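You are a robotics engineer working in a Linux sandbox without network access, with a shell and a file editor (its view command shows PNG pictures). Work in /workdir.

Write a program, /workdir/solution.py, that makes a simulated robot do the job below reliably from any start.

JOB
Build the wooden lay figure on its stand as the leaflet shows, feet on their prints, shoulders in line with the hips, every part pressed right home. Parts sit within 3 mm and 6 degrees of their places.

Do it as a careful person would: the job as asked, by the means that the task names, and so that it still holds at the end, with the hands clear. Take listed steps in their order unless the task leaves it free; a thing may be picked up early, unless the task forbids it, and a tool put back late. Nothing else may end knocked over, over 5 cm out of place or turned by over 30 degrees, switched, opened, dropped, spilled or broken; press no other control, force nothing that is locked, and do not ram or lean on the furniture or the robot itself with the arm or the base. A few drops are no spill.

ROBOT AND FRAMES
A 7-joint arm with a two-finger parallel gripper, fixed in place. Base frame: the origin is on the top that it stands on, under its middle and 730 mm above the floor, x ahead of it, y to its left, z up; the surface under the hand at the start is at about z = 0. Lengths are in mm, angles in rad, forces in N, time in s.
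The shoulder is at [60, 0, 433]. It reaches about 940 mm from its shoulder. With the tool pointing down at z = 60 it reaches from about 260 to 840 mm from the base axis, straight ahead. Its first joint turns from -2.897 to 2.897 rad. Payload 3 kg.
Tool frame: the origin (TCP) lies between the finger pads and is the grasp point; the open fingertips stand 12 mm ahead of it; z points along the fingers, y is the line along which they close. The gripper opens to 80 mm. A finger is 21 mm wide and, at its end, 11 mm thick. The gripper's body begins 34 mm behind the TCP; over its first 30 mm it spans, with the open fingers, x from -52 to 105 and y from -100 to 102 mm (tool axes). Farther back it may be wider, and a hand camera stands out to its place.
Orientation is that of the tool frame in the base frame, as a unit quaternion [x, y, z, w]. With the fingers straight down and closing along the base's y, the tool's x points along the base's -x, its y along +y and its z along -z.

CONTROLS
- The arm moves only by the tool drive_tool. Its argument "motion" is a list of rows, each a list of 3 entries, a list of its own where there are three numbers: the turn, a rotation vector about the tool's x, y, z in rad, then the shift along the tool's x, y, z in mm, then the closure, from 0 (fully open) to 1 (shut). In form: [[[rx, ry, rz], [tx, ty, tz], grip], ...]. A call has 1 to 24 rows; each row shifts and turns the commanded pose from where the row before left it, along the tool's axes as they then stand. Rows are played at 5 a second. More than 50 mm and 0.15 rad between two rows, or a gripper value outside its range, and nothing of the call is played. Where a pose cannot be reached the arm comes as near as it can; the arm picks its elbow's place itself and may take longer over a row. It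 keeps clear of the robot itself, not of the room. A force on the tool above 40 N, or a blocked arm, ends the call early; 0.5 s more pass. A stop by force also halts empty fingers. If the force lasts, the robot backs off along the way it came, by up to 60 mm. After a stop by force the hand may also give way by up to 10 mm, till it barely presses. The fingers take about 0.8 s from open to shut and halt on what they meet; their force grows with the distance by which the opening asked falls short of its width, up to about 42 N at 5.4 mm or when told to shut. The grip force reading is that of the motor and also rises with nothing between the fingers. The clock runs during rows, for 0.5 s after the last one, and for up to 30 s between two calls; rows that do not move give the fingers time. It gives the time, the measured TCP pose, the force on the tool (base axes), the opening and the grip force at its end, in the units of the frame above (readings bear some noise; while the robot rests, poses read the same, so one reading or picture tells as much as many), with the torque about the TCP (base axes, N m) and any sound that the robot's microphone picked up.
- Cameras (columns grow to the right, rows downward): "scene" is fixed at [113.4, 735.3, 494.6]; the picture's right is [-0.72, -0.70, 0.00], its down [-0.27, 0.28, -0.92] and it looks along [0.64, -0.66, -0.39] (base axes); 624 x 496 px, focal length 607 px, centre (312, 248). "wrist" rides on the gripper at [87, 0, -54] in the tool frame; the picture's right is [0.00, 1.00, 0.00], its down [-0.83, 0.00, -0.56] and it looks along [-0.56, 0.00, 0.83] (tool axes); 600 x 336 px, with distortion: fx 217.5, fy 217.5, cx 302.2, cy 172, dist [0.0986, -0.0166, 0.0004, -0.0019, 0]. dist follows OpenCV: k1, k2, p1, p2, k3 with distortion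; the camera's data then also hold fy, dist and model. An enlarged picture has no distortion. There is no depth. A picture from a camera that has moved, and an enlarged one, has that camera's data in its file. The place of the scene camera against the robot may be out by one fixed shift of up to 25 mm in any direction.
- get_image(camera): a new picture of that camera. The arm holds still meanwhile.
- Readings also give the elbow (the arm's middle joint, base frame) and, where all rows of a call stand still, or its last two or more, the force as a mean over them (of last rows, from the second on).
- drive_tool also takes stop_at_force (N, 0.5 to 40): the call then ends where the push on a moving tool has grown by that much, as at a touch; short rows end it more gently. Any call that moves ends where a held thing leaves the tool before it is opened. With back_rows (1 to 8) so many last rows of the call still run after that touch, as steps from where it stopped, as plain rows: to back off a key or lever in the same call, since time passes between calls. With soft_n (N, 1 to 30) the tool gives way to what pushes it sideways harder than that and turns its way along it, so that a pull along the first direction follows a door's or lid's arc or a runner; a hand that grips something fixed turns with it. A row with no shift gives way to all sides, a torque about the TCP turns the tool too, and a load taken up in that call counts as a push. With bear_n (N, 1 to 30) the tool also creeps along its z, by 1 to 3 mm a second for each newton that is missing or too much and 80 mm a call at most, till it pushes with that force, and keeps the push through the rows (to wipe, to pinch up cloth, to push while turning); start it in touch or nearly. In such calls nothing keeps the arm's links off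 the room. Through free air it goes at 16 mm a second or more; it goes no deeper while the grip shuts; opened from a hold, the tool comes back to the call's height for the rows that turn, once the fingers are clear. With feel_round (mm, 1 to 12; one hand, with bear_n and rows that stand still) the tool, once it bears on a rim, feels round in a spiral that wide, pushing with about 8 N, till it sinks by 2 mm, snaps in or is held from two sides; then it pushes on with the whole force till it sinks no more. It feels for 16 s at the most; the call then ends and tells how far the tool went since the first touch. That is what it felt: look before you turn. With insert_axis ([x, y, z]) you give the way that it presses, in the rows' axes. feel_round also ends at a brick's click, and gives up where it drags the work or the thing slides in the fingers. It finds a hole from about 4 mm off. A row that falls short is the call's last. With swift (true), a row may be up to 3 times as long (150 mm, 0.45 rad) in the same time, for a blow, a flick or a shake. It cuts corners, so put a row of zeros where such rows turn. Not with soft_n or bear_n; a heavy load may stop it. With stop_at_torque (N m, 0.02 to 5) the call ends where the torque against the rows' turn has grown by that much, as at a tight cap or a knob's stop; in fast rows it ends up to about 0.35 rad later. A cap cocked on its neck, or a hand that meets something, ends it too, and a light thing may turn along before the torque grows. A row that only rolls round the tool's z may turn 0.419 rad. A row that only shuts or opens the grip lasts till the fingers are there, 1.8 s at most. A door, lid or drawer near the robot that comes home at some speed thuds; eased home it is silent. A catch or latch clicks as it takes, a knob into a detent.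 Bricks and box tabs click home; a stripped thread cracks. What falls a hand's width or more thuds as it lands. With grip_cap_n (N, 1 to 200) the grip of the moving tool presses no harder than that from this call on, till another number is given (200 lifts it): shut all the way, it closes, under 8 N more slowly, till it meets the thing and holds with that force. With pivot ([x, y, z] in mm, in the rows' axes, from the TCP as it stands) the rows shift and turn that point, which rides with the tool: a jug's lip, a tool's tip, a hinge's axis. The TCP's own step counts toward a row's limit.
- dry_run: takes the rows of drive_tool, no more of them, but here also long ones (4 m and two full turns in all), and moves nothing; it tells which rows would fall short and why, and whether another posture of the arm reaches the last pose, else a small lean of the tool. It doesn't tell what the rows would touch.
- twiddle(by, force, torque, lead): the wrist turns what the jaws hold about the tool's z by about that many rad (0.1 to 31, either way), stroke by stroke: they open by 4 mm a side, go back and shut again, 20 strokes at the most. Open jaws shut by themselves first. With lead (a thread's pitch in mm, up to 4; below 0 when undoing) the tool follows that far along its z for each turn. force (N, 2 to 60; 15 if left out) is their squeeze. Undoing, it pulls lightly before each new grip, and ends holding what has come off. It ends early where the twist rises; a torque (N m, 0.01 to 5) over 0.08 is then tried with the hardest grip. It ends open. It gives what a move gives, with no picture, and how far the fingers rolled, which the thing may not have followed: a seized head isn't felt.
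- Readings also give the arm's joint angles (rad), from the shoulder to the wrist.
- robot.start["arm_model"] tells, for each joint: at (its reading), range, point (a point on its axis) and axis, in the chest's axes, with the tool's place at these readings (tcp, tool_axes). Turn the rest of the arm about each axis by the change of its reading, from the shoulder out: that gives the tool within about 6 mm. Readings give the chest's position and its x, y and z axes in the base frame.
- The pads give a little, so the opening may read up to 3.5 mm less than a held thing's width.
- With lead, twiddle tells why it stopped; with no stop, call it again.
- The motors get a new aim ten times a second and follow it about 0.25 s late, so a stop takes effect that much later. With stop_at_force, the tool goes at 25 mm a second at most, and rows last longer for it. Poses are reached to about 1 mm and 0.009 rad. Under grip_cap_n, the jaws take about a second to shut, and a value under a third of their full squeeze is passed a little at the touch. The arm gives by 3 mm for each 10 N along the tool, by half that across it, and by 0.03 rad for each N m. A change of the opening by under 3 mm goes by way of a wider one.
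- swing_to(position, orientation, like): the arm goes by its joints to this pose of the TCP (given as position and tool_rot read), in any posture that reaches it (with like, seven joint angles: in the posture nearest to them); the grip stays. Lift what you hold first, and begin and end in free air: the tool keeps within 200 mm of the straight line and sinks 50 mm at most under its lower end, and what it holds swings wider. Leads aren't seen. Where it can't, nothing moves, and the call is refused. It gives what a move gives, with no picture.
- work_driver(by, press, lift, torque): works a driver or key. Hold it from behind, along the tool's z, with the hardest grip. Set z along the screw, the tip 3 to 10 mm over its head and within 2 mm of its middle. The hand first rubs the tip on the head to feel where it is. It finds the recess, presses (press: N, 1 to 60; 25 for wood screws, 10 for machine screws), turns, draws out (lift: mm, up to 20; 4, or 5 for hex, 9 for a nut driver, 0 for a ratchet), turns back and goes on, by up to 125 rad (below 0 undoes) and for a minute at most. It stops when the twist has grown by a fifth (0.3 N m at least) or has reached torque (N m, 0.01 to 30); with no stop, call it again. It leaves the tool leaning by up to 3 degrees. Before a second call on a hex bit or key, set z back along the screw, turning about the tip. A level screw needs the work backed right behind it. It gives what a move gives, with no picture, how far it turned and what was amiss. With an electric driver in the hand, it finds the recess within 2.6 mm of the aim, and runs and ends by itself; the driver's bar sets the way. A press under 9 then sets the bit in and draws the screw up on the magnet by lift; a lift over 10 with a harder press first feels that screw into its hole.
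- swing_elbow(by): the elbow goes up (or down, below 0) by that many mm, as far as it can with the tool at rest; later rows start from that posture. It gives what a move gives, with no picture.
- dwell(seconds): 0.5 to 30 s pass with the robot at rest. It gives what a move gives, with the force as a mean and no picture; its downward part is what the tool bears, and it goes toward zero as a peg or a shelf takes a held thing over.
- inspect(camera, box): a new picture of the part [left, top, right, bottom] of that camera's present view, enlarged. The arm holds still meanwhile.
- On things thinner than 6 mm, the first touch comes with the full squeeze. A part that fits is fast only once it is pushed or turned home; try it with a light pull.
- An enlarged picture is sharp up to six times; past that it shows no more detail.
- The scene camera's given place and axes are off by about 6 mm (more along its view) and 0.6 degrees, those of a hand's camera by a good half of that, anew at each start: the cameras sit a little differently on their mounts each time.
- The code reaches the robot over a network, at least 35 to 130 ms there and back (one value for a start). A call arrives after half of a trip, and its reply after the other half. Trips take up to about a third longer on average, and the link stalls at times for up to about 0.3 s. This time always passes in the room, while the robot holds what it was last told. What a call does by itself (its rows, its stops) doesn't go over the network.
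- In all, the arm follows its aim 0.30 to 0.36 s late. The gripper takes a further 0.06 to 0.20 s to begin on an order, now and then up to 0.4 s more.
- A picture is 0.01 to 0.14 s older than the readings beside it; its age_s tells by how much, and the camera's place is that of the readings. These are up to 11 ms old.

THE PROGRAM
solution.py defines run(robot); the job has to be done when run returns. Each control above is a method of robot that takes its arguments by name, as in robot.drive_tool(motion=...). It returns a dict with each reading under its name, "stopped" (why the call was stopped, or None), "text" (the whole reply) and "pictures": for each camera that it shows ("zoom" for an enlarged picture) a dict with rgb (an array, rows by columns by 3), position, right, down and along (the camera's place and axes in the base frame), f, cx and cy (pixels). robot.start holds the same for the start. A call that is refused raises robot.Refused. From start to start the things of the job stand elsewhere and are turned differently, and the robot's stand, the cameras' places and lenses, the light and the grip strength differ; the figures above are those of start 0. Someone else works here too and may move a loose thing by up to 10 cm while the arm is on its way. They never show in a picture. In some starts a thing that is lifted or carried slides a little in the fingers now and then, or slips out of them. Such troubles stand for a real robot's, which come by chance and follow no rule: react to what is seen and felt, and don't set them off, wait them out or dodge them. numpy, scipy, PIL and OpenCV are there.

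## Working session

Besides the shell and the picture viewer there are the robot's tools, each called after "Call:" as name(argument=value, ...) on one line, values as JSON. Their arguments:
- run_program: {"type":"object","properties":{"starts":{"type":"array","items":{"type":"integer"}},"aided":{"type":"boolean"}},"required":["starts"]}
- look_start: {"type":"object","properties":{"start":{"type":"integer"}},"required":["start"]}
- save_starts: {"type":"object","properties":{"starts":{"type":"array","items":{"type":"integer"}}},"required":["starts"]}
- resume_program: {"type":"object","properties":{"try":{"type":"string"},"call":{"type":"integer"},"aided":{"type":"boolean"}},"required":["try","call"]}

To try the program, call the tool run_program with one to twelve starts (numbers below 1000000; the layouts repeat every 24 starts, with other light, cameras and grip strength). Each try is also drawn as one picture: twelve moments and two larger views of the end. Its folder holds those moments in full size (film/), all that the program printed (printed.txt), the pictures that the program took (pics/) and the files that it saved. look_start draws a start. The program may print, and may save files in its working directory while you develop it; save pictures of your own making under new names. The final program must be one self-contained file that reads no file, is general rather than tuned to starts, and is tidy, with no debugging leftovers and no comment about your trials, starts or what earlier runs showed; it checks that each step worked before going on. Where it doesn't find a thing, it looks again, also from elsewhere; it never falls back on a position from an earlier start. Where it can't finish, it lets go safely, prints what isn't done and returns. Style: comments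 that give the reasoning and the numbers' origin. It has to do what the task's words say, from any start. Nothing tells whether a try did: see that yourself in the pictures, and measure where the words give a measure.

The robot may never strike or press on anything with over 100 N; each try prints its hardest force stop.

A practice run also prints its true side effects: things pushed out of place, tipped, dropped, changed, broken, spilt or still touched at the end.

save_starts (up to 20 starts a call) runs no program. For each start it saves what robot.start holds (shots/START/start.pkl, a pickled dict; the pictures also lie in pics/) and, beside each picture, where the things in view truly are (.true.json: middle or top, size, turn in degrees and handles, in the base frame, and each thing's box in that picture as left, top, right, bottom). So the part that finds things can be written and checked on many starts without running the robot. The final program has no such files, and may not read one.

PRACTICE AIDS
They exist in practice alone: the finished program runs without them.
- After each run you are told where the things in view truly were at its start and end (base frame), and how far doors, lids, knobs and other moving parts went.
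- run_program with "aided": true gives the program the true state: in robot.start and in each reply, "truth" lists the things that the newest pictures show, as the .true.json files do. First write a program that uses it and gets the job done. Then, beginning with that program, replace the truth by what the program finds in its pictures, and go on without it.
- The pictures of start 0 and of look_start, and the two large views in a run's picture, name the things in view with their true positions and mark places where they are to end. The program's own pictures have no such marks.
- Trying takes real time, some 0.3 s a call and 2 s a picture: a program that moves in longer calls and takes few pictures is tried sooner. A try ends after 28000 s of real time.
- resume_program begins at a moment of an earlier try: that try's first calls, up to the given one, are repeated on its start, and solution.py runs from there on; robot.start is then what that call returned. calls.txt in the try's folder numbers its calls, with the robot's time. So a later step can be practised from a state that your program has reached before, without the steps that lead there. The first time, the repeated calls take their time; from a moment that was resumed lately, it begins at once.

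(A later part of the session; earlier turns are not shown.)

```bash
cd /workdir && grep -E "^#(4[6-9][0-9]|50[0-9]) " runs/040_start13/printed.txt | cut -c1-200 | head -14; echo; grep -E "^#(4[89][0-9]|5[0-4][0-9]) " runs/040_start23/printed.txt | cut -c1-600; grep -E "^#(1[0-2][0-9]) " runs/040_start23/printed.txt | cut -c1-200; echo; grep -B6 -A8 "no clear way" runs/040_start22/printed.txt | cut -c1-200;  grep -B8 -A4 "held thing left" runs/040_start21/printed.txt | cut -c1-200 | head -16
```

```text
#462 t753   judge base 0.64 arm 0.56/139 [-0.2 -0.8 -0.1] 0.5 
#462 t753   HOME arm 11 open 0
#462 t753   TRUE arm[-37.9  -0.2 184.4] y-0.8 t2.0 | arm[ 38.1  -1.  184.4] y179.2 t2.0
#462 t753 choose cpu 80
#462 t753 FETCH neck [266. -27.  23.] cost 6.7 w5 c3,11 t26>23 skew 10 to [365. 225.   9.]
#474 t807   refit 0.79 [-0.9  0.4 -0.1]
#479 t818   lifted w 3.7
#481 t818   measure 0.86 slide [-0.9 -0.1  0.7] [-1.3  0.1 -0.4] w 3.7 
#481 t818   mount cost 0.2 tilt 24
#487 t828   measure 0.74 slide [-0.7 -0.2  0.8] [-0.7 -0.2 -0.2] w 3.6 
#490 t834   measure 0.74 slide [-1.2 -0.3  1.3] [-0.7  0.1  0. ] w 3.6 fig 0.59/100 stand [0.8 0.4 0.2] y-0.5
#496 t843     . drive_tool  F [-0.2, -0.8, 1.9] w 3.6 ['heard: snap']
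#499 t847   press True 0.0:-0,-1,2 -0.1:-2,1,5 -0.2:-2,0,7
#503 t851   judge base 0.56 neck 0.72/181 [0.1 0.3 0.4] 0.4 

#484 t779   measure 0.83 slide [ 0.  -0.1 -0.4] [-1.6 -0.4  0.2] w 13.4 fig 0.58/106 stand [-0.9  1.1 -0.3] y-1.1
#490 t788     . drive_tool stopped in row 13: the force on the tool changed b F [-0.4, 0.3, 1.2] w 13.4 []
#492 t791     . drive_tool  F [-1.4, -0.6, 9.3] w 13.4 ['heard: snap']
#493 t792   press True 1.2:-0,0,1 1.0:-1,0,4 0.8:-1,-1,9
#494 t794     . drive_tool  F [0.1, -0.9, 1.8] w 29.1 ['heard: pop']
#497 t797   judge base 0.57 neck 0.67/189 [-0.1 -0.4  1.5] 0.4 
#497 t797   HOME neck 12 open 1
#497 t797   TRUE piece[  0.5  -0.9 243.9] y128.1 t0.0
#497 t797 FETCH head [638. 183.  25.] cost 0.5 w25 c0,2 t35>35 skew 0 to [530. 101. 273.]
#503 t810   refit 0.88 [ 0.2  0.3 -0.3]
#509 t822   lifted w 23.5
#511 t822   measure 0.89 slide [-0.5 -0.1 -0.5] [2.  1.3 0.6] w 23.5 
#511 t822   mount cost 0.3 tilt 34
#516 t829   measure 0.81 slide [-0.  -0.2 -0.7] [2.5 0.3 0.8] w 23.5 
#519 t832   measure 0.80 slide [-0.2 -0.1 -0.7] [2.4 0.7 0.7] w 23.5 fig 0.56/76 stand [-0.7  0.5 -0.1] y-1.3
#520 t836     . drive_tool stopped in row 13: the force on the tool changed b F [0.0, 1.0, -0.3] w 23.5 ['heard: snap']
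#523 t840     . drive_tool  F [0.4, -0.3, 4.6] w 23.5 ['heard: snap']
#525 t842   press True 5.3:0,1,-0 5.1:0,0,5 2.6:0,-0,5 0.5:0,-0,5 0.2:0,0,8
#529 t846   judge base 0.65 head 0.68/216 [ 0.  -0.2  0.2] 0.4 
#529 t846   HOME head 13 open 0
#529 t846   TRUE head[  0.3  -0.3 262.8] y142.3 t1.0
#541 t863   judge base 0.74 foot 0.65/208 [0.3 0.2 0.2] 4.5 | foot 0.63/172 [0.5 0.1 0.2] 2.8 | shin 0.73/277 [0.6 0.5 0.4] 0.4 | shin 0.75/222 [ 0.3 -0.   0.4] 0.4 | thigh 0.71/261 [0.6 0.6 0. ] 0.4 | thigh 0.79/183 [0.2 0.4 1.4] 0.4 | pelvis 0.70/265 [0.3 0.4 0.1] 0.7 | waist 0.71/207 [0.1 0.2 0.5] 0.9 | chest 0.78/196 [0.1 0.4 0.7] 0.5 | arm 0.73/292 [-0.  -1.   0.8] 2.4 | arm 0.71/385 [0.4 0.5 0.6] 1.8 | neck 0.73/140 [0.3 0.5 0.8] 0.8 | head 0.80/298 [0.6 0.4 0.6] 0.5 
#543 t867 END built 13 setbacks 0 open 0 cpu 116
#103 t195   measure 0.70 slide [-0.8  0.   0.3] [-0.6 -2.2  0.2] w 13.8 
#106 t199   measure 0.75 slide [-1.3  0.   0.6] [-0.5 -2.4  0.5] w 13.8 fig 0.62/159 stand [-1.   0.9 -0.4] y0.1
#112 t204   measure 0.75 slide [-1.2  0.   0.6] [-0.5 -2.5  0.7] w 13.8 fig 0.61/157 stand [-0.5  0.8 -0.3] y0.1
#118 t213     . drive_tool stopped in row 8: the force on the tool changed by F [-0.5, -1.4, 0.2] w 13.7 []
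#123 t219     . drive_tool  F [0.5, 0.4, 3.4] w 13.7 ['heard: snap']
#126 t223   press True 7.9:-0,-1,0 7.4:-2,-3,0 4.7:0,-0,0 2.5:-0,-1,0 1.4:0,0,0 0.0:0,0,3 0.0:-2,-0,5 0.0:-4,2,8

#440 t715   measure 0.67 slide [-0.2  0.1 -0.2] [-1.1  1.2  0.3] w 16.1 
#444 t719   judge base 0.66 arm 0.64/149 [ 0.3 -0.4  0.2] 2.0 
#444 t719   HOME arm 11 open 0
#444 t719   TRUE arm[-38.4   0.2 184.6] y-0.6 t2.0 | arm[ 38.6   0.3 184.6] y-179.6 t2.0
#444 t719 FETCH neck [394.  81.  22.] cost 1.2 w13 c0,5 t0>0 skew 0 to [580.  99. 257.]
#445 t723 TROUBLE
Setback: there is no clear way for the arm.
#481 t771   judge base 0.74 foot 0.67/220 [0.6 0.6 0.5] 1.3 | foot 0.62/228 [ 0.2 -0.   0.2] 1.3 | shin 0.83/365 [0.3 0.1 0.3] 0.5 | shin 0.82/354 [0.6 0.5 0.4] 0.5 | thigh 0.77/321 [ 0.  -0.1 -0.1] 0
#481 t771 survey 10s 2 of 2 strays 0 head[812  77] neck[394  81]
#481 t771 FETCH neck [394.  81.  22.] cost 1.2 w13 c0,7 t12>12 skew 0 to [580.  99. 257.]
#487 t790   refit 0.85 [-0.1  0.  -1. ]
#492 t802   lifted w 12.5
#494 t802   measure 0.81 slide [-1.4  0.   0.9] [ 0.3  1.1 -0.2] w 12.5 
#494 t802   mount cost 0.4 tilt 13
#508 t832   measure 0.88 slide [-1.4  0.   1. ] [ 0.1  1.1 -0.1] w 12.5 
#184 t306   HOME shin 4 open 0
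#184 t306   TRUE shin[-14.3  -0.3  53.8] y149.1 t0.0 | shin[14.7 -1.  53.8] y-99.9 t0.0
#184 t306 ahead cpu 10 None
#184 t306 FETCH thigh [ 317. -362.   45.] cost 0.0 w23 c0,2 t0>0 skew 0 to [ 471. -329.  103.]
#191 t324   refit 0.76 [ 1.  -0.8  0.6]
#195 t334   lifted w 21.2
#197 t334   measure 0.65 slide [-0.  -0.6  0.6] [0.1 0.2 0.3] w 21.2 
#197 t334   mount cost 0.0 tilt 0
#198 t337     . drive_tool stopped in row 13: the held thing left the tool; t F [0.2, -0.2, 0.5] w 0.0 ['heard: thud']
#198 t337 TROUBLE
Setback: a carry was stopped (stopped in row 13: the held thing left the tool; the commanded pose is now the measured one).
#230 t384   judge base 0.68 foot 0.64/235 [0.2 0.4 0.4] 1.3 | foot 0.65/234 [0.1 0.2 0.3] 0.5 | shin 0.77/425 [0.  0.1 0.3] 0.3 | shin 0.77/436 [0.2 0.5 0.4] 0.5 
#230 t384 survey 10s 9 of 9 strays 0 chest[ 658 -441] pelvis[ 531 -432] thigh[ 605 -305] head[ 591 -249] neck[ 328 -254] waist[ 407 -266] arm[ 314 -292] arm[ 260 -238] thigh[ 359 -365]
#230 t384 FETCH thigh [ 605. -305.   45.] cost 0.0 w23 c0,2 t0>0 skew 0 to [ 471. -329.  103.]
#237 t402   refit 0.76 [ 0.2 -1.9  0.3]
```

```bash
cd /workdir && ls && cat build.sh && wc -l src/*.py && cat src/j_job.py
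```

```text
__pycache__
build.sh
dev.py
exp
ml.py
mont.py
mount10.npy
mount9.npy
pics
py
runs
shots
show.sh
solution.py
src
src_032
src_bak1
start0
t
t_arm.py
t_bias.py
t_cal.py
t_cal2.py
t_prof.py
t_rect.py
t_shape.py
v
#!/bin/bash
cd /workdir; cat src/*.py $1 > solution.py; python3 -m py_compile solution.py && wc -l solution.py
   219 src/a_geom.py
   160 src/b_shapes.py
   185 src/c_fit.py
   224 src/d_robot.py
   175 src/e_space.py
    81 src/f_find.py
   213 src/g_parts.py
   343 src/h_world.py
   229 src/i_plan.py
   356 src/j_job.py
  2185 total


# ---------------------------------------------------------------------------
# The job.
# ---------------------------------------------------------------------------
IN_HAND = (3, 0.7, 3, 0.06, 0.15, 0.06)  # the pads centre a part, but it may slide and swivel between them
EASY, HARD, DESPERATE = 4.0, 7.0, 13.0  # limits for a Move's cost
UNLATCHED = ("pelvis", "arm")  # these only rest in their places; all other joints latch with a snap
MOST_SETBACKS, MOST_PARKINGS, MOST_RESEATINGS = 25, 3, 2  # in all, for each kind of part, and for each place


class Builder:
    def __init__(self, controls):
        self.robot = Robot(controls)
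        self.world = World(self.robot)
        self.move = None  # the one by which the held part was taken
        self.calibrated = self.surveyed = self.looked_ahead = self.finished = False
        self.setbacks = self.setbacks_at_grip = 0
        self.parked, self.reseated = Counter(), Counter()
        self.toe_checks = {4, 6, 9, 13}  # when so many parts are on: after the shins, the thighs, the chest and the head

    def work(self):
        while not self.finished and self.setbacks < MOST_SETBACKS:
            try:
                self.advance()
            except (Trouble, self.robot.controls.Refused, ValueError, IndexError) as trouble:  # or an empty measurement
                print(f"Setback: {trouble}.")
                self.setbacks, self.surveyed = self.setbacks + 1, False

    def advance(self):
        """Do the next thing that the state of the work calls for."""
        world = self.world
        if self.robot.opening < 1.5:  # even a pin reads 3 mm
            world.held = None
        if not self.calibrated:
            world.find_stand()
            world.calibrate_wrist()
            self.calibrated = True
        elif not self.surveyed:
            if world.leaflet is None:
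                world.find_leaflet()
            world.survey()
            if not world.scene_aligned:
                world.align_scene()
            self.surveyed = True
        elif world.held:
            self.deliver()
        elif self.can_mend():
            self.reseat(*world.amiss)
        elif self.open_joints() > 0 and len(world.built) in self.toe_checks:
            self.toe_checks.remove(len(world.built))
            self.latch_feet()
        elif world.due()[0]:
            self.fetch(self.clear_ahead() or self.choose())
        else:
            self.look_over()

    def can_mend(self):
        return self.world.amiss and self.reseated[self.world.amiss[1].tobytes()] < MOST_RESEATINGS

    def open_joints(self):
        """How many of the figure's joints have not been heard to latch, or have been heard to come loose."""
        return sum(kind not in UNLATCHED for kind, _ in self.world.built) - self.robot.latched

    def latch_feet(self):
        """A shin's snap may pop its foot loose. No push from above latches that again, but a touch on the toe does."""
        world, robot, space = self.world, self.robot, self.world.space()
        for _, home in world.built[:2]:
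            plan = self.open_joints() > 0 and toe_touch(space, world.stand @ home)
            if plan:
                over, out = plan
                world.step_clear(space)
                robot.open_to(0)
                world.travel(space, *out)
                robot.feel_to(over, 8)
                robot.settle(over, np.zeros(3), 0.7)
                robot.drive(shift(0, 0, -5) @ over, 1, stop_at_force=2)  # a hard push would twist the foot
                robot.feel_to(over)
                robot.feel_to(out[0], 8)

    def look_over(self):
        """The last check. If a joint is still open, it may be the head's, which gets another push."""
        world = self.world
        world.review()
        if world.due()[0]:
            raise Trouble(f"the {world.due()[0]} has come off")
        if not self.can_mend() and self.open_joints() > 0:
            kind, (home,) = STEPS[-1]
            world.amiss = Part(kind, world.stand @ home), home
        self.finished = not self.can_mend()

    def clear_ahead(self):
        """A move that brings forward a part which the finished figure would put out of reach, or None."""
        world, later = self.world, copy(self.world)
        if self.looked_ahead or world.due()[0] in ("foot", "shin"):  # so far the figure is lower than a loose thigh
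            return None
        for kind, homes in STEPS:
            parts = [part for part in later.loose if part.kind == kind]
            for part in parts if kind != world.due()[0] and not self.parked[kind] else []:
                trapped = all(plan(later, part, EASY).cost == np.inf for plan in (homing, parking))
                if trapped and (move := parking(world, part, EASY)).cost < np.inf:
                    return move
            if parts:
                later.built = later.built + [(kind, home) for home in homes]
                later.loose = [part for part in later.loose if part.kind != kind]
        self.looked_ahead = True
        return None

    def choose(self):
        """The next move toward the leaflet's next step."""
        world, kind = self.world, self.world.due()[0]
        parts, may_park = [part for part in world.loose if part.kind == kind], self.parked[kind] < MOST_PARKINGS
        if not parts:
            raise Trouble(f"no {kind} is to be seen")
        # The harder of a pair goes first, so that it has the choice of places.
        for direct in sorted((homing(world, part, HARD) for part in parts), key=lambda move: -move.cost):
            if direct.cost > EASY and may_park:  # laid down in the open, it may be taken in a better way
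                limit = min(direct.cost - 1.5, HARD)
                move = parking(world, direct.part, limit)
                if move.cost < limit and (direct.cost == np.inf or homing(*after(world, move), limit).cost < limit):
                    return move
            if direct.cost < np.inf:
                return direct
        neighbours = [other for other in world.loose if other.kind != kind and not self.parked[other.kind]
                      and any(norm(other.middle() - part.middle()) < 70 + part.shape.radius for part in parts)]
        for plan, candidates, limit in ((parking, neighbours, HARD), (parking, parts * may_park, DESPERATE),
                                        (homing, parts, DESPERATE), (prising, parts * may_park, DESPERATE)):
            for part in candidates:
                if (move := plan(world, part, limit)).cost < np.inf:
                    return move
        raise Trouble(f"the {kind} can't be gripped")

    def grip(self, move):
        world, robot, part, take = self.world, self.robot, move.part, move.take
        space = world.space()
        world.step_clear(space)
        robot.open_to(take.opening)
        world.shunned.append(take.tool)  # till it has worked
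        world.travel(space, *take.empty)
        world.check_parts()
        robot.feel_to(shift(*25 * unit((take.empty[0] - take.tool)[:3, 3])) @ take.tool, 10)
        tool = world.refit(part).pose @ inv(part.pose) @ take.tool
        robot.feel_to(tool)
        robot.settle(tool, move.contact, 0.7)
        robot.open_to(0)
        if not max(move.width - 5, 1.5) < robot.opening < take.opening - 6:
            found = robot.opening
            robot.open_to(take.opening)
            raise Trouble(f"the fingers closed to {found} mm on a {part.kind} of {move.width} mm")
        world.shunned.pop()
        world.loose.remove(part)
        world.held = Part(part.kind, inv(move.final), IN_HAND, move.contact)
        self.move, self.setbacks_at_grip = move, self.setbacks

    def fetch(self, move):
        world, robot = self.world, self.robot
        self.grip(move)
        gripped = robot.tool
        if not robot.drive(shift(0, 0, move.take.lift) @ gripped, 3, stop_at_force=TOUCH):
            robot.drive(gripped, 2, stop_at_force=4)  # pulling on would drag along whatever holds it
            world.loose.append(move.part)
            world.shunned.append(move.take.tool)
            self.let_go(move.take)
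            raise Trouble(f"the {move.part.kind} is caught")
        robot.feel_to(move.take.laden[0], 10)

    def measure(self, at_figure=False):
        """Find how the part sits in the fingers; at the figure, also where that stands as the cameras see it."""
        world, robot, held, pinch = self.world, self.robot, self.world.held, self.move.contact
        views = world.close_views(apply(robot.tool, held.middle()) - 8 * EZ * at_figure,
                                  held.shape.radius + (28 if at_figure else 15))
        others = world.fixtures() + world.loose

        def fitted(start, searches):
            part = Part(held.kind, start, IN_HAND, pinch)
            fit([part], [copy(view) for view in views], searches, others, SCENE_SLACK)  # a fit moves its views
            return part

        part = fitted(held.pose, (3, 1.5, 0.8))
        if part.support < max(0.6, held.support - 0.1):  # it may have slid, rolled or swivelled: search, then refine
            for scatter in np.repeat([1.7, 0.6], [70, 15]):
                nudge = shift(*pinch) @ step(scatter * world.chance.normal(0, IN_HAND) * [1, 0, 1, 1, 1, 0.5])
                other = fitted(nudge @ shift(*-pinch) @ (held if scatter > 1 else part).pose, (4, 2, 0.8))
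                part = other if other.support > part.support + 0.02 else part
        if at_figure:
            figure = world.figure((2, 2, 0.5, 0.002, 0.002, 0.01))
            fit([part, figure], views, (4, 2, 1.2, 0.7), world.surroundings() + world.loose, SCENE_SLACK)
            self.figure_support = figure.support, figure.seen
            if figure.support > 0.35:
                world.stand = levelled(figure.pose)
            elif figure.seen > 25:
                raise Trouble("the figure isn't where it was")
        if part.support < 0.45:
            raise Trouble(f"the {held.kind} can't be made out in the fingers")
        world.held = part

    def deliver(self):
        """Mount the held part if it is due and the grip allows. After two setbacks with it, a fresh grip is best."""
        world = self.world
        world.step_clear(world.space())
        if self.setbacks < self.setbacks_at_grip + 2:
            self.measure()
            stop = world.held.kind == world.due()[0] and homes_of(world, world.held).stop(
                inv(world.held.pose), self.move.width, limit=HARD)
            if stop:
                return self.mount(stop)
        return self.set_down()

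    def tool_over(self, seat, height):
        """The tool's pose with the held part at that height over a seat on the stand."""
        return self.world.stand @ shift(0, 0, height) @ seat @ inv(self.world.held.pose)

    def height_over(self, seat):
        return (inv(self.world.stand @ seat) @ self.robot.tool @ self.world.held.pose)[2, 3]

    def hover(self, seat, height):
        """Bring the part over its seat, till pictures of both show it within 0.6 mm: a third of what a pin catches."""
        robot = self.robot
        robot.feel_to(self.tool_over(seat, height + 2))
        for _ in range(3):
            self.measure(at_figure=True)
            mouth, goal = self.world.held.pose[:3, 3], self.tool_over(seat, height)
            miss = apply(goal, mouth) - apply(robot.tool, mouth)
            if norm(miss[:2]) < 0.6 and norm(rotvec(inv(goal) @ robot.tool)) < 0.03:
                return
            robot.feel_to(goal, 3)
            robot.settle(goal, mouth)
            if norm(miss[:2]) < 1.5:
                return

    def press(self, seat, aside=(0, 0, 0)):
        """Push the part down on its seat; True if it snapped home.

        On top of its pin it gets little force, on a tight stretch of the way much, and at home twice what latches a
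        joint, or twice that again while there is no snap. An arm gets less: it tips the figure and turns in the pads.
        """
        robot, kind, before = self.robot, self.world.held.kind, self.robot.latched
        on_top, on_the_way, at_home = (2.5, 8, 2) if kind == "arm" else (4, 24, 6)  # N
        robot.drive(shift(*aside) @ self.tool_over(seat, -1), 1.2, stop_at_force=4)
        for _ in range(14):
            above, done = self.height_over(seat), kind in UNLATCHED or robot.latched > before
            wanted = on_top if above > entered(kind) else on_the_way if above > 2 else at_home * (2 - done)
            self.trace(above)
            if robot.force[2] > wanted:
                break
            robot.bear(wanted + 1)
        if robot.force[2] > 5:
            robot.bear(4)
        return robot.latched > before and above < 2.5

    def trace(self, above):
        pass

    def mount(self, stop):
        world, robot, kind = self.world, self.robot, self.world.held.kind
        seat = inv(world.stand) @ stop.place
        world.travel(world.space(), *stop.laden)
        self.measure()
        for aside in np.r_[np.zeros((2, 3)), ring(1.6, 1.6, 0, 5)]:  # twice as aimed, then round about
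            self.hover(seat, stop.lift)
            if self.press(seat, aside):
                break
            if self.height_over(seat) < entered(kind):  # without a snap, it may only have slid up between the fingers
                with suppress(Trouble):
                    self.measure()
                if self.height_over(seat) < entered(kind):
                    break  # never pull at a part that is in: the pelvis would come off the legs
            robot.drive(self.tool_over(seat, stop.lift), 2)
        else:
            world.shunned.append(stop.tool)
            raise Trouble(f"the {kind} didn't go home")
        self.leave_on(min(world.due()[1], key=lambda home: norm((home - seat)[:3, 3])), stop)

    def reseat(self, part, home):
        """Grip a part of the figure that isn't quite home, turn it into line and press it down again."""
        world, robot = self.world, self.robot
        self.reseated[home.tobytes()] += 1
        whole, world.built = world.built, [entry for entry in world.built if entry[1] is not home]
        site = Site(world, part, part.twins(24), lift=0)
        move = Move(part, site, site, HARD)
        try:
            if move.cost < np.inf:
                world.loose.append(part)
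                self.grip(move)
                now = inv(world.stand) @ robot.tool @ world.held.pose
                seat = min(Part(part.kind, home).twins(360), key=lambda seat: norm((seat - now)[:3, :3].ravel()))
                self.press(seat)
                self.leave_on(home, move.take)
        finally:  # whatever happens, the hand must not pull at the figure
            if world.held:
                self.let_go(move.take)
            if part in world.loose:
                world.loose.remove(part)
            if move.cost == np.inf:
                world.built = whole

    def let_go(self, stop):
        self.world.held = None
        self.robot.open_to(stop.opening)
        self.robot.feel_to(shift(*(stop.empty[0] - stop.tool)[:3, 3]) @ self.robot.tool, 8)

    def leave_on(self, home, stop):
        """Let go of the part on the figure, and see that it stays in its place."""
        world, kind, count = self.world, self.world.held.kind, len(self.world.built)
        world.built.append((kind, home))
        self.let_go(stop)
        shape = SHAPES[kind]
        world.judge(world.close_views(apply(world.stand @ home, shape.centre), shape.radius + 25), count)
        if len(world.built) == count:
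            raise Trouble(f"the {kind} didn't stay in its place")
        if world.amiss:
            world.review()

    def set_down(self):
        """Leave the held part on a free spot or, failing that, where it came from."""
        world, robot, held = self.world, self.robot, self.world.held
        stop = parking_for(world, held).stop(inv(held.pose), self.move.width) or self.move.take
        world.travel(world.space(), *stop.laden)
        # It may have slid since it was last seen, so the whole way down is felt.
        robot.drive(shift(0, 0, stop.lift) @ stop.tool, 5, stop_at_force=4)
        if not robot.stopped:
            robot.drive(shift(0, 0, -1.5) @ stop.tool, 1.5, stop_at_force=4)
        world.loose.append(Part(held.kind, stop.place))
        self.parked[held.kind] += 1
        self.surveyed = stop.place[2, 2] > 0.99  # if it isn't standing, it may roll or topple
        self.let_go(stop)

    def stand_down(self):
        """Leave nothing in the hand and the hand clear, and tell what isn't done."""
        world, robot = self.world, self.robot
        if world.held:
            try:
                self.set_down()
            except (Trouble, robot.controls.Refused):  # lower it onto whatever lies below
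                robot.drive(shift(0, 0, -robot.tool[2, 3]) @ robot.tool, 5, stop_at_force=3)
                world.held = None
                robot.open_to(min(robot.opening + 12, FULLY_OPEN))
        if world.bench is not None:
            with suppress(Trouble, robot.controls.Refused):
                world.look_round(apply(world.stand, [150 * EZ]), 400, 1, on_table=False)  # well back from the figure
        if world.wanted():
            print(f"Not done: {', '.join(world.wanted())} not on the figure.")
        elif world.amiss:
            print(f"Not done: the {world.amiss[0].kind} may not be right home.")
        elif not self.finished:
            print("Not done: the figure could not be checked.")
        else:
            print("The figure is built" + (", but a joint wasn't heard to latch." if self.open_joints() > 0 else "."))


def run(robot):
    builder = Builder(robot)
    try:
        builder.work()
    finally:
        builder.stand_down()
```

```bash
cd /workdir && cat exp/t2.py; cat show.sh
```

```text
# ---- dev tail
import pickle, time, traceback, builtins
np.set_printoptions(suppress=True, precision=2, linewidth=170)
def fmt(m): return str(np.round(m[:3,3],2))+str(np.round(Rotation.from_matrix(m[:3,:3]).as_euler('ZYX',degrees=True),1))
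def dumpv(vs): return [dict(name=v.name,pic=dict(jpg=cv2.imencode('.jpg',v.rgb,[1,95])[1],f=v.f,cx=v.middle[0]+.5,cy=v.middle[1]+.5),eye=v.eye,tool=v.tool,opening=v.opening) for v in vs]
_run=run
MOST_SETBACKS=6
def run(controls):
    G={'calls':0,'truth':{},'clock':0}; D={'ev':[],'start':{k:v for k,v in controls.start.items()}}
    def state(w): return dict(bench=w.bench,stand=w.stand,leaflet=w.leaflet,table=w.table,built=list(w.built),loose=[(p.kind,p.pose,p.sure) for p in w.loose or []],strays=w.strays,held=w.held and (w.held.kind,w.held.pose),tool=w.robot.tool,q=w.robot.q,opening=w.robot.opening,mount=w.robot.mount,scene_eye=w.robot.scene_eye,shunned=list(w.shunned))
    def P(*a): print('#%d t%.0f'%(G['calls'],G['clock']),*a)
    class Spy:
        def __getattr__(s,n):
            f=getattr(controls,n)
            if n in('start','Refused'): return f
            def g(**k):
                G['calls']+=1
                try: r=f(**k)
                except controls.Refused as e: P('  REFUSED',np.array(k.get('like',0)),np.array(k.get('position',0))); raise
                G['clock']=r.get('clock',G['clock'])
                if n=='swing_to' and abs(np.array(r['joint angles'])-k['like'])[[1,3,4,5,6]].max()>.25: P('  POSTURE',np.array(k['like']),np.array(r['joint angles'])-k['like'])
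                if n=='inspect' and r.get('truth'): G['truth']=r['truth']; D['ev'].append(('truth',G['calls'],r['truth']))
                extra=[l for l in r['text'].splitlines() if l.startswith('heard') or 'short' in l]
                if n=='inspect':
                    if extra: P('    . inspect',extra)
                else:
                    if r['stopped'] or extra or norm(np.array(r['force']))>3 and not G.get('pressing'): P('    .',n,(r['stopped'] or '')[:50],'F',r['force'],'w',r['grip_width'],extra)
                return r
            return g
    def wrap(cls,name,after=None,before=None):
        f=getattr(cls,name)
        def g(self,*a,**k):
            if before: before(self,*a,**k)
            t=time.process_time(); r=f(self,*a,**k)
            if after: after(self,r,time.process_time()-t,*a,**k)
            return r
        setattr(cls,name,g)
    def tl(m): return np.degrees(np.arccos(np.clip(-m[2,2],-1,1)))
    views=[]
    wrap(Robot,'look',lambda s,r,t,*a,**k:views.append(r))
    def dump(tag,w): D['ev'].append((tag,G['calls'],state(w),dumpv(views))); views.clear()
    wrap(World,'calibrate_wrist',lambda w,r,t:(P('bench',fmt(w.bench)),dump('cal',w)))
    wrap(World,'find_leaflet',lambda w,r,t:(P('leaflet',w.leaflet is not None),dump('leaflet',w)))
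    wrap(World,'survey',lambda w,r,t:(P('survey %.0fs'%t,len(w.loose),'of',len(w.wanted()),'strays',len(w.strays),' '.join('%s%s%s%s'%(p.kind,'' if p.sure else '?','' if p.pose[2,2]>.95 else '_',np.round(p.middle()[:2]).astype(int)) for p in w.loose)),dump('survey',w)))
    wrap(World,'align_scene',lambda w,r,t:(P('scene',w.scene_aligned,np.round(w.robot.scene_eye[:3,3]-controls.start['pictures']['scene']['position'],1)),dump('scene',w)))
    wrap(World,'refit',lambda w,r,t,p:(P('  refit %.2f'%r.support,np.round(r.middle()-p.middle(),1)),dump('refit',w)))
    def bf(b,m):
        P('FETCH',m.part.kind,np.round(m.part.middle()),'cost %.1f w%.0f c%d,%d t%d>%d skew %.0f to'%(m.cost,m.width,m.contact[0],m.contact[2],tl(m.take.tool),tl(m.leave.tool),np.degrees(norm(rotvec(inv(m.first)@m.final)))),np.round(m.leave.place[:3,3])); dump('fetch',b.world)
    wrap(Builder,'fetch',lambda b,r,t,m:P('  lifted w',b.robot.opening),bf)
    def am(b,r,t,at_figure=False):
        h=b.world.held; d=h.pose@b.move.final
        P('  measure %.2f'%h.support,'slide',np.round(apply(d,b.move.contact)-b.move.contact,1),np.round(np.degrees(rotvec(d)),1),'w',b.robot.opening,('fig %.2f/%d stand %s y%.1f'%(*b.figure_support,np.round((inv(b.world.bench)@b.world.stand)[:3,3],1),np.degrees(heading(inv(b.world.bench)@b.world.stand)))) if at_figure else ''); dump('measure',b.world)
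    wrap(Builder,'measure',am)
    def tru(b):
        w=b.world; o=[]
        for t in (G['truth']['things'] if isinstance(G['truth'],dict) and 'things' in G['truth'] else G['truth']):
            c=apply(inv(w.stand),t['centre'])
            if norm(c[:2])<50 and c[2]>0 and w.built[-1][0] in t['name']: o.append('%s%s y%.1f t%.1f'%(t['name'].split()[-1],np.round(c,1),(t['yaw']-np.degrees(heading(w.stand)))%360-180,t.get('tilt',0)))
        P('  TRUE',' | '.join(o))
    wrap(Builder,'mount',None,lambda b,s:P('  mount cost %.1f tilt %.0f'%(s.cost,tl(s.tool))))
    wrap(Builder,'leave_on',lambda b,r,t,h,s:(P('  HOME',b.world.built[-1][0],len(b.world.built),'open',b.open_joints()),G['truth'] and tru(b)))
    def aj(w,r,t,V,first):
        parts,base=r; o=[]
        for p in parts:
            h=min((h for k,hs in STEPS for h in hs if k==p.kind),key=lambda h:norm((base.pose@h-p.pose)[:3,3])); d=unstep(inv(base.pose@h)@p.pose)
            o.append('%s %.2f/%d %s %.1f'%(p.kind,p.support,p.seen,np.round(d[:3],1),np.degrees(norm(d[3:]))))
        P('  judge base %.2f'%base.support,' | '.join(o),'AMISS '+w.amiss[0].kind if w.amiss else ''); dump('judge',w)
    wrap(World,'judge',aj)
    wrap(Builder,'reseat',None,lambda b,p,h:P('RESEAT',p.kind))
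    Builder.trace=lambda b,a:G.setdefault('tr',[]).append('%.1f:%.0f,%.0f,%.0f'%(a,*b.robot.force))
    wrap(Builder,'press',lambda b,r,t,*a:P('  press',r,' '.join(G.pop('tr'))))
    def bg(r,q): G['gq']=q
    wrap(Builder,'press',lambda *a:G.update(pressing=0),lambda *a:G.update(pressing=1))
    wrap(Builder,'latch_feet',lambda b,r,t:P('  toes done open',b.open_joints()),lambda b:P('TOES open',b.open_joints()))
    wrap(Builder,'set_down',None,lambda b:P('  PARK'))
    wrap(Builder,'choose',lambda b,r,t:t>15 and P('choose cpu %.0f'%t))
    wrap(Builder,'clear_ahead',lambda b,r,t:t>1 and P('ahead cpu %.0f'%t,r and r.part.kind))
    adv=Builder.advance
    def advance(b):
        G['b']=b
        try: adv(b)
        except Trouble: dump('trouble',b.world); P('TROUBLE'); raise
        except Exception: print(traceback.format_exc()); raise
    Builder.advance=advance
    try: _run(Spy())
    except Exception: print(traceback.format_exc())
    finally:
        dump('end',G['b'].world); P('END built',len(G['b'].world.built),'setbacks',G['b'].setbacks,'open',G['b'].open_joints(),'cpu %.0f'%time.process_time()); pickle.dump(D,open('log.pkl','wb')); print("\n"*2500)
#!/bin/bash
# show.sh RUN [regex]
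for d in /workdir/runs/$1*; do echo "== $(basename $d)"; grep -v '^$' $d/printed.txt | grep -E "${2:-Setb|END|AMISS|RESEAT|PARK|Error|Not done|pop|thud|REFUSED|POSTURE}" | cut -c1-${3:-170}; done
```

```bash
cd /workdir && cat src/a_geom.py src/b_shapes.py
```

```text
import heapq
import itertools
from collections import Counter
from contextlib import suppress
from copy import copy
from functools import cache, cached_property

import cv2
import numpy as np
from scipy import ndimage
from scipy.optimize import linear_sum_assignment
from scipy.spatial import ConvexHull, cKDTree
from scipy.spatial.transform import Rotation

# ---------------------------------------------------------------------------
# Poses: 4 x 4 matrices, mm and rad.
# ---------------------------------------------------------------------------
EX, EY, EZ = np.eye(3)


def pose(rot=np.eye(3), at=(0, 0, 0)):
    m = np.zeros((*np.shape(rot)[:-2], 4, 4))
    m[..., :3, :3], m[..., :3, 3], m[..., 3, 3] = rot, at, 1
    return m


def shift(x, y, z):
    return pose(at=(x, y, z))


def turn(vector):
    return pose(Rotation.from_rotvec(vector).as_matrix())


def rotvec(rot):
    """For turns of less than half a round."""
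    sine = (rot[..., [2, 0, 1], [1, 2, 0]] - rot[..., [1, 2, 0], [2, 0, 1]]) / 2
    cosine = (rot[..., 0, 0] + rot[..., 1, 1] + rot[..., 2, 2] - 1) / 2
    return unit(sine) * np.arctan2(norm(sine), cosine)[..., None]


def inv(m):
    return np.linalg.inv(m)


def apply(m, points):
    return np.asarray(points) @ m[:3, :3].T + m[:3, 3]


def norm(v):
    return np.sqrt(np.einsum("...i,...i", v, v))


def unit(v):
    return v / (norm(v)[..., None] + 1e-12)


def step(six):
    """The pose for a small shift (first three) and turn (last three)."""
    return shift(*six[:3]) @ turn(six[3:])


def unstep(m):
    return np.r_[m[:3, 3], rotvec(m)]


def angle_between(a, b):
    return np.arccos(np.clip(unit(a) @ unit(b), -1, 1))


def swing(a, b):
    """The shortest turn that takes direction a to direction b."""
    axis = np.cross(a, b)
    return turn(unit(axis if norm(axis) > 1e-9 else np.cross(a, [.6, .8, 0])) * angle_between(a, b))


def heading(m):
    return np.arctan2(m[1, 0], m[0, 0])


def levelled(m):
    return shift(*m[:3, 3]) @ turn(heading(m) * EZ)


def circle(n):
    return np.arange(n) * 2 * np.pi / n


def grid(*ranges):
    return np.stack(np.meshgrid(*ranges, indexing="ij"), -1).reshape(-1, len(ranges))


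# ---------------------------------------------------------------------------
# Shapes: stacks of convex rings ("lofts"), with their edges ready to be
# compared with pictures.
# ---------------------------------------------------------------------------
LIGHT, DARK, STEEL, MARK = range(4)  # pale wood, stained wood, metal, flat paint or hole
SIDES = 24


def lathe(profile, stuff, where=np.eye(4)):
    """Rings round z from rows of (z, radius) or (z, x radius, y radius)."""
    a = circle(SIDES)
    rings = [np.c_[row[1] * np.cos(a), row[-1] * np.sin(a), np.full(SIDES, row[0])] for row in profile]
    return apply(where, rings), stuff


def prism(outline, z0, z1, stuff, where=np.eye(4)):
    return apply(where, [np.c_[outline, np.full(len(outline), z)] for z in (z0, z1)]), stuff


def box(low, high, stuff=STEEL, where=np.eye(4)):
    corners = [(low[0], low[1]), (high[0], low[1]), (high[0], high[1]), (low[0], high[1])]
    return prism(corners, low[2], high[2], stuff, where)


def ball(centre, radius, stuff):
    a = np.radians([-80, -60, -40, -20, 0, 20, 40, 60, 80])
    return lathe(np.c_[radius * np.sin(a), radius * np.cos(a)], stuff, shift(*centre))


def thin(points, gap):
    """One point for each cube of that size."""
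    return points[np.unique(np.floor(points / gap) @ [1, 4096, 4096 ** 2], return_index=True)[1]]


def surface(rings, gap):
    """Points all over a loft, at most `gap` mm apart."""
    grid = np.concatenate([0 * rings[:1] + rings[0].mean(0), rings, 0 * rings[:1] + rings[-1].mean(0)])
    grid = np.concatenate([grid, grid[:, :1]], 1)
    for _ in range(2):
        grid = np.concatenate([np.linspace(a, b, int(norm(b - a).max() / gap) + 2)
                               for a, b in zip(grid[:-1], grid[1:])]).swapaxes(0, 1)
    return grid.reshape(-1, 3)


class Shape:
    """Edge samples (every `gap` mm), convex blocks and points on the skin of a list of lofts."""

    def __init__(self, lofts, gap=0.8):
        samples, self.lofts, self.planes, self.blocks = [], lofts, [], []
        for rings, stuff in lofts:
            after = np.roll(rings, -1, 1)
            faces = unit(np.cross(after[1:] - rings[:-1], rings[1:] - after[:-1]))
            caps = unit(np.cross(rings, after).sum(1))
            walls = np.concatenate([-caps[:1, None] + 0 * rings[:1], faces, caps[-1:, None] + 0 * rings[:1]])
            for edges in ((rings, after, walls[:-1], walls[1:]),
                          (rings[:-1], rings[1:], np.roll(faces, 1, 1), faces)):
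                a, b, left, right = (e.reshape(-1, 3) for e in edges)
                count = np.maximum(1, np.round(norm(b - a) / gap)).astype(int)
                k = np.repeat(np.arange(len(a)), count)
                part = (np.arange(len(k)) - (np.cumsum(count) - count)[k] + 0.5) / count[k]
                samples.append(np.c_[a[k] + part[:, None] * (b - a)[k], unit(b - a)[k], left[k], right[k],
                                     (norm(b - a) / count)[k], np.full(len(k), stuff)])
            for i in range(len(faces) if stuff != MARK else 0):
                block = rings[i:i + 2].reshape(-1, 3)
                normals = np.r_[np.resize(faces[i], (SIDES, 3)), [-caps[i], caps[i + 1]]]
                # Outer faces are set in a little, so that a shape doesn't hide its own outline.
                inset = np.r_[np.full(SIDES, 0.12), 0.12 * (i == 0), 0.12 * (i == len(faces) - 1)]
                self.planes.append(np.c_[normals, inset - (normals @ block.T).max(1)])
                self.blocks.append((block, stuff))
        samples = np.concatenate(samples)
        self.points, self.tangents, self.left, self.right = (samples[:, i:i + 3] for i in (0, 3, 6, 9))
        self.lengths, self.stuff = samples[:, 12], samples[:, 13].astype(int)
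        self.sharp = (self.left * self.right).sum(1) < 0.75
        self.planes = np.array(self.planes, np.float32)
        self.hearts = np.array([b.mean(0) for b, _ in self.blocks])
        self.spans = np.array([norm(b - b.mean(0)).max() for b, _ in self.blocks])
        self.centre = (self.points.min(0) + self.points.max(0)) / 2
        self.radius = norm(self.points - self.centre).max()
        self.skin = thin(np.concatenate([surface(rings, 2 * gap) for rings, _ in lofts]), 2.5 * gap)

    @cached_property
    def corners(self):
        """Points on which the shape can rest."""
        return thin(self.skin[ConvexHull(self.skin).vertices], 5)

    @cached_property
    def sparse_skin(self):
        return thin(self.skin, 4)

    @cached_property
    def filling(self):
        """A 1 mm grid of the points in its wood."""
        points = grid(*map(np.arange, self.points.min(0), self.points.max(0)))
        return points[Shape([loft for loft in self.lofts if loft[1] <= DARK]).inside(points, 0.12)]

    @property
    def volume(self):
        return len(self.filling)

    @cached_property
    def core(self):
        return self.filling[np.random.default_rng(0).choice(self.volume, 100, replace=False)]

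    def hides(self, eye, points):
        """Which points lie behind or inside the shape, seen from `eye` (all in its own frame)."""
        rays = unit(points - eye)
        aside = norm(np.cross(rays[:, None], self.hearts - eye))
        i, k = np.nonzero(aside < self.spans)
        planes = self.planes[k]
        a = planes[:, :, :3] @ eye.astype(np.float32) + planes[:, :, 3]
        b = (planes[:, :, :3] @ points[i, :, None].astype(np.float32))[:, :, 0] + planes[:, :, 3]
        t = a / np.where(a == b, 1e-9, a - b)
        hit = np.where(a > b, t, 0).max(1, initial=0) < np.where(a > b, 1, t).min(1, initial=1)
        return np.bincount(i[hit], minlength=len(points)) > 0

    def inside(self, points, margin=0.0):
        """Which points lie in the shape or within about `margin` of it."""
        i, k = np.nonzero(norm(points[:, None] - self.hearts) < self.spans + margin)
        depth = (self.planes[k, :, :3] @ points[i, :, None].astype(np.float32))[:, :, 0] + self.planes[k, :, 3]
        return np.bincount(i[depth.max(1, initial=-1e9) < margin], minlength=len(points)) > 0

    def outline(self, eye):
        """The edge samples that face the eye, how long each looks, and whether it is an outline or only a crease."""
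        sight = eye - self.points
        left, right = (self.left * sight).sum(1) > 0, (self.right * sight).sum(1) > 0
        k = np.flatnonzero((left != right) | (self.sharp & left & right))
        return k, self.lengths[k] * norm(np.cross(self.tangents[k], unit(sight[k]))), left[k] != right[k]


# ---------------------------------------------------------------------------
# The kit. Sizes were measured in enlarged pictures of the parts. Each part's
# origin is the mouth of its bore (an arm's: the root of its peg), z is up as
# it sits in the figure, y is the figure's front.
# ---------------------------------------------------------------------------
PIN_LENGTH = 10.0
PEG_LENGTH = 15.8
LEG_X = 14.4       # the stand's pins and the pelvis' bores, to either side of the middle
SHOULDER_X = 17.9  # the slots in the chest and in the rack, likewise
MAT_THICKNESS = 8.0
STAND_HEIGHT = 20.0


def pin(z, x=0.0):
    return lathe([(0, 2.47), (7.5, 2.47), (9, 2.03), (PIN_LENGTH, 1.2)], STEEL, shift(x, 0, z))


def oblong(a, b):
    return np.array([(-a, -b), (a, -b), (a, b), (-a, b)])


def bore(x=0.0):
    return lathe([(-0.05, 2.8), (0, 2.8)], MARK, shift(x, 0, 0))


def slots(z):
    return [prism(oblong(4.2, 2.3), z, z + 0.05, MARK, shift(s * SHOULDER_X, 0, 0)) for s in (-1, 1)]


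def limb(a, b, profile):
    """A turned piece from a to b; the profile's heights are shares of that length."""
    span = np.subtract(b, a)
    return lathe([(row[0] * norm(span), *row[1:]) for row in profile], LIGHT, shift(*a) @ swing(EZ, span))


def toe(sections):
    """The front of a foot, from rows of (y, half width, underside, top)."""
    a = circle(SIDES)
    return np.array([np.c_[w * np.sin(a), np.full(SIDES, y), (high + low + (high - low) * np.cos(a)) / 2]
                     for y, w, low, high in sections]), LIGHT


def footprint(x):
    a = np.linspace(0, np.pi, 11)
    end = 9.62 * np.c_[np.cos(a), np.sin(a)]
    return prism(np.r_[end + [x, 18.92], [x, -2.58] - end], 0, 0.05, LIGHT)


SHOULDER, ELBOW, WRIST, FINGERS = np.array([(19.4, 0, -2.0), (40.8, 0, -42.9), (22.9, 0, -75.6), (14.7, 0, -95.0)])
SHAPES = {name: Shape(lofts) for name, lofts in {
    "foot": [lathe([(0, 8.05), (10.8, 8.05), (13, 6.45)], LIGHT),
             lathe([(13, 5.4), (16.4, 7.55), (20, 6.35)], LIGHT), pin(20), bore(),
             toe([(6, 6, 0.3, 11), (12, 7.95, 0.2, 10.1), (18, 8.15, 0.2, 8.3), (23, 7.5, 0.2, 6.6),
                  (27, 5, 0.5, 4.3), (28, 2.7, 0.8, 3.1)])],
    "shin": [lathe([(0, 6.5), (12, 6.8), (24, 7.9), (36, 9.05), (44, 8.85), (52, 8.1), (56, 7)], LIGHT),
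             pin(56), bore()],
    "thigh": [lathe([(0, 6), (2.5, 7.35), (6, 8.1), (9.5, 7.8), (12, 6.75)], DARK), pin(64), bore(),
              lathe([(12, 7.45), (24, 9.2), (36, 10.3), (48, 11.4), (56, 11.15), (61, 9.8), (64, 7.8)], LIGHT)],
    "pelvis": [lathe([(0, 24.6, 13.4), (1.5, 26, 15.2), (10, 26.1, 16.4), (19, 22.5, 15), (26.5, 18.5, 13.2),
                      (28, 16.5, 12.3)], LIGHT), pin(28), bore(-LEG_X), bore(LEG_X)],
    "waist": [lathe([(0, 9.45), (4, 12.1), (8.5, 12.9), (13, 12.15), (17, 9.5)], DARK), pin(17), bore()],
    "chest": [lathe([(0, 15, 11), (1.5, 16.2, 12.8), (10, 19, 14.4), (23, 24, 16.9), (32, 26.7, 16.6),
                     (42, 27.4, 13.7), (44, 25.8, 12)], LIGHT), pin(44), bore(), *slots(44)],
    "neck": [lathe([(0, 7.4), (3, 7.25), (8, 6.6), (13, 6.7), (16, 6.5)], DARK), pin(16), bore()],
    "head": [lathe([(0, 5.85), (3, 8.2), (8, 10.2), (14, 11.85), (20, 12.65), (25, 11.85), (29, 10), (32, 6.85),
                    (34, 2)], LIGHT), bore()],
    "arm": [ball(SHOULDER, 8.8, DARK), ball(ELBOW, 6.55, DARK), ball(WRIST, 4.6, DARK),
            limb(SHOULDER, ELBOW, [(0.1, 5.85), (0.35, 7.7), (0.6, 7), (0.92, 5.9)]),
            limb(ELBOW, WRIST, [(0.08, 5.3), (0.35, 6.5), (0.6, 5.65), (0.94, 4.2)]),
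            limb(WRIST, FINGERS, [(0.15, 3.6, 3.6), (0.45, 3.7, 4.5), (1, 2.5, 2.5)]),
            box((-4.6, -3.35, 0), (12, 3.35, 3.7)),
            (np.array([np.c_[oblong(a, b), [z] * 4] for z, a, b in
                       ((-PEG_LENGTH, 2.8, 1.0), (-13.4, 3.85, 2), (0, 3.85, 2))]), STEEL)],
}.items()}
TOE = np.array([0, 21, 7.3])  # a point on top of the foot, well clear of the ankle
HEIGHT = {"foot": 20, "shin": 56, "thigh": 64, "pelvis": 28, "waist": 17, "chest": 44, "neck": 16, "head": 34}
LOOKALIKES = {"foot": 1, "arm": 1, "pelvis": 2, "chest": 2}  # how often in a turn these look the same; the rest are round


def entered(kind):
    """The height over its place at which 3 mm of a part's pin or peg are in the hole."""
    return (PEG_LENGTH if kind == "arm" else PIN_LENGTH) - 3


def leaflet_steps():
    """The leaflet's steps 2 to 10: each a kind of part and its places on the stand."""
    z = 0
    for kind in ("foot", "shin", "thigh", "pelvis", "waist", "chest", "arm", "neck", "head"):
        if kind == "arm":
            yield kind, [shift(0, 0, z) @ turn(a * EZ) @ shift(SHOULDER_X, 0, 0) for a in circle(2)]
        else:
            yield kind, [shift(x, 0, z) for x in ((-LEG_X, LEG_X) if kind in ("foot", "shin", "thigh") else (0,))]
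            z += HEIGHT[kind]


STEPS = list(leaflet_steps())

# The mat with its studs and the rack for the arms is one piece, the bench. The stand sits loose in its middle; the
# origin of both is the middle of the stand's top.
MAT_LEVEL = -STAND_HEIGHT
TABLE_LEVEL = MAT_LEVEL - MAT_THICKNESS
MAT_LOW, MAT_HIGH = np.array([-310, -160]), np.array([310, 180])
RACK_TOP = shift(-190, -85, MAT_LEVEL + 109.3)
RACK_SLOTS = [RACK_TOP @ turn(a * EZ) @ shift(SHOULDER_X, 0, 0) for a in (0, np.pi)]
PRINTS = Shape([footprint(-LEG_X), footprint(LEG_X), pin(0, -LEG_X), pin(0, LEG_X)])
DISC = Shape([lathe([(MAT_LEVEL, 60), (-6, 60), (0, 54)], DARK)], gap=1.5)
MAT = Shape([box((*MAT_LOW, TABLE_LEVEL), (*MAT_HIGH, MAT_LEVEL))], gap=4)
MAT_RIM = MAT.points[MAT.points[:, 2] == MAT_LEVEL]
RACK = Shape([box(low, high, where=RACK_TOP) for low, high in (
    ((-26.2, -8, -19), (26.2, 8, 0)), ((-8, -7.5, -104.3), (8, 7.5, -19)), ((-25, -15, -109.3), (25, 15, -104.3)))],
    gap=1.2)
STUDS = Shape([lathe([(0, 2.2), (7, 2.2)], STEEL, shift(x, y, MAT_LEVEL))
               for x, y in (*itertools.product((140, 225), (105, 20, -70)), (75, -110), (-225, 30))])

# The leaflet leans back by 30 degrees; its origin is the middle of its lower edge. Its two darkest drawings
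# (middle x and z, half width and height) serve as landmarks.
LEAFLET_LEAN = turn([np.radians(30), 0, 0])
DRAWINGS = [(-150, 45, 35, 35), (150, 218, 45, 20)]
LEAFLET = Shape([box((-210, -2, 0), (210, 0, 304), where=LEAFLET_LEAN)] + [
    lathe([(0, a, b), (0.05, a, b)], MARK, LEAFLET_LEAN @ shift(x, 0, z) @ swing(EZ, EY))
    for x, z, a, b in DRAWINGS], gap=4)

# The robot's own foot plate with the drum under it, and its column and post, in the base frame.
PLATE = Shape([box((-205, -131, 65), (147, 213, 100)), lathe([(0, 125), (65, 125)], STEEL)], gap=3)
COLUMNS = Shape([lathe([(100, 73, 93), (150, 70, 70), (240, 60, 60), (400, 60, 60)], STEEL, shift(60, 0, 0)),
                 lathe([(100, 27), (850, 27)], STEEL, shift(-165, 180, 0))], gap=5)

# ---------------------------------------------------------------------------
# The hand, in the tool frame, measured in the scene camera's pictures.
# ---------------------------------------------------------------------------
GROOVE = 2.5  # where the two V grooves of a pad cross, along z
HALF_TURN = turn([0, 0, np.pi])
# Boxes (low corner, high corner). A finger is given for y > 0, with its pad's face at y = 0.
FINGER_BOXES = np.array([((-9.8, 0, -7.5), (9.8, 15, 9.5)),     # the pad
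                         ((-7, 0, 9.5), (7, 15, 12.3)),         # its tip, between the cut corners
                         ((-10.5, 6.5, -14), (10.5, 21, -7.5)),  # the slant
                         ((-11, 10, -36), (11, 26, -14))])
TIP_EDGE = np.array([7, 0, 12.3])  # the middle of one of the two long edges that the shut fingertips make
PALM_BOXES = np.array([((-21, -101, -105), (21, 103, -33)),     # the body
                       ((-53, -18, -87), (-21, 18, -45)),       # the plug opposite the camera
                       ((72, -15, -88), (110, 15, -48)),        # the camera
                       ((21, -8, -98), (80, 8, -66)),           # its rod
                       ((-34, -95, -145), (34, 103, -105)),     # buttons and cable of the last link
                       ((-46, -46, -250), (46, 46, -96))])      # the last link
FINGER = Shape([box(*b) for b in FINGER_BOXES + [[-0.3], [0.3]]], gap=4)
PALM = Shape([box(*b) for b in PALM_BOXES], gap=20)
# The body touches things sooner than it looks; its bulk was measured by feel, as a box and three balls.
BULK_BOXES = np.r_[[((-33, -101, -105), (33, 103, -33))], PALM_BOXES[1:]]
BULK_CENTRES, BULK_RADII = np.array([(0, 56, -79), (0, -56, -84), (0, 0, -112)]), np.array([55.5, 54, 57])
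KNUCKLE = Shape([ball((0, 0, 0), 62, STEEL)], gap=20)  # a row of these makes up the forearm and the wrist


def hand_blockers(view):
    """The parts of the robot that may hide things in a view, each with its pose."""
    fingers = [(FINGER, view.tool @ side @ shift(0, view.opening / 2, 0)) for side in (np.eye(4), HALF_TURN)]
    if view.name == "wrist":
        return fingers
    return fingers + [(PALM, view.tool)] + [(KNUCKLE, shift(*middle)) for middle in view.links]
```

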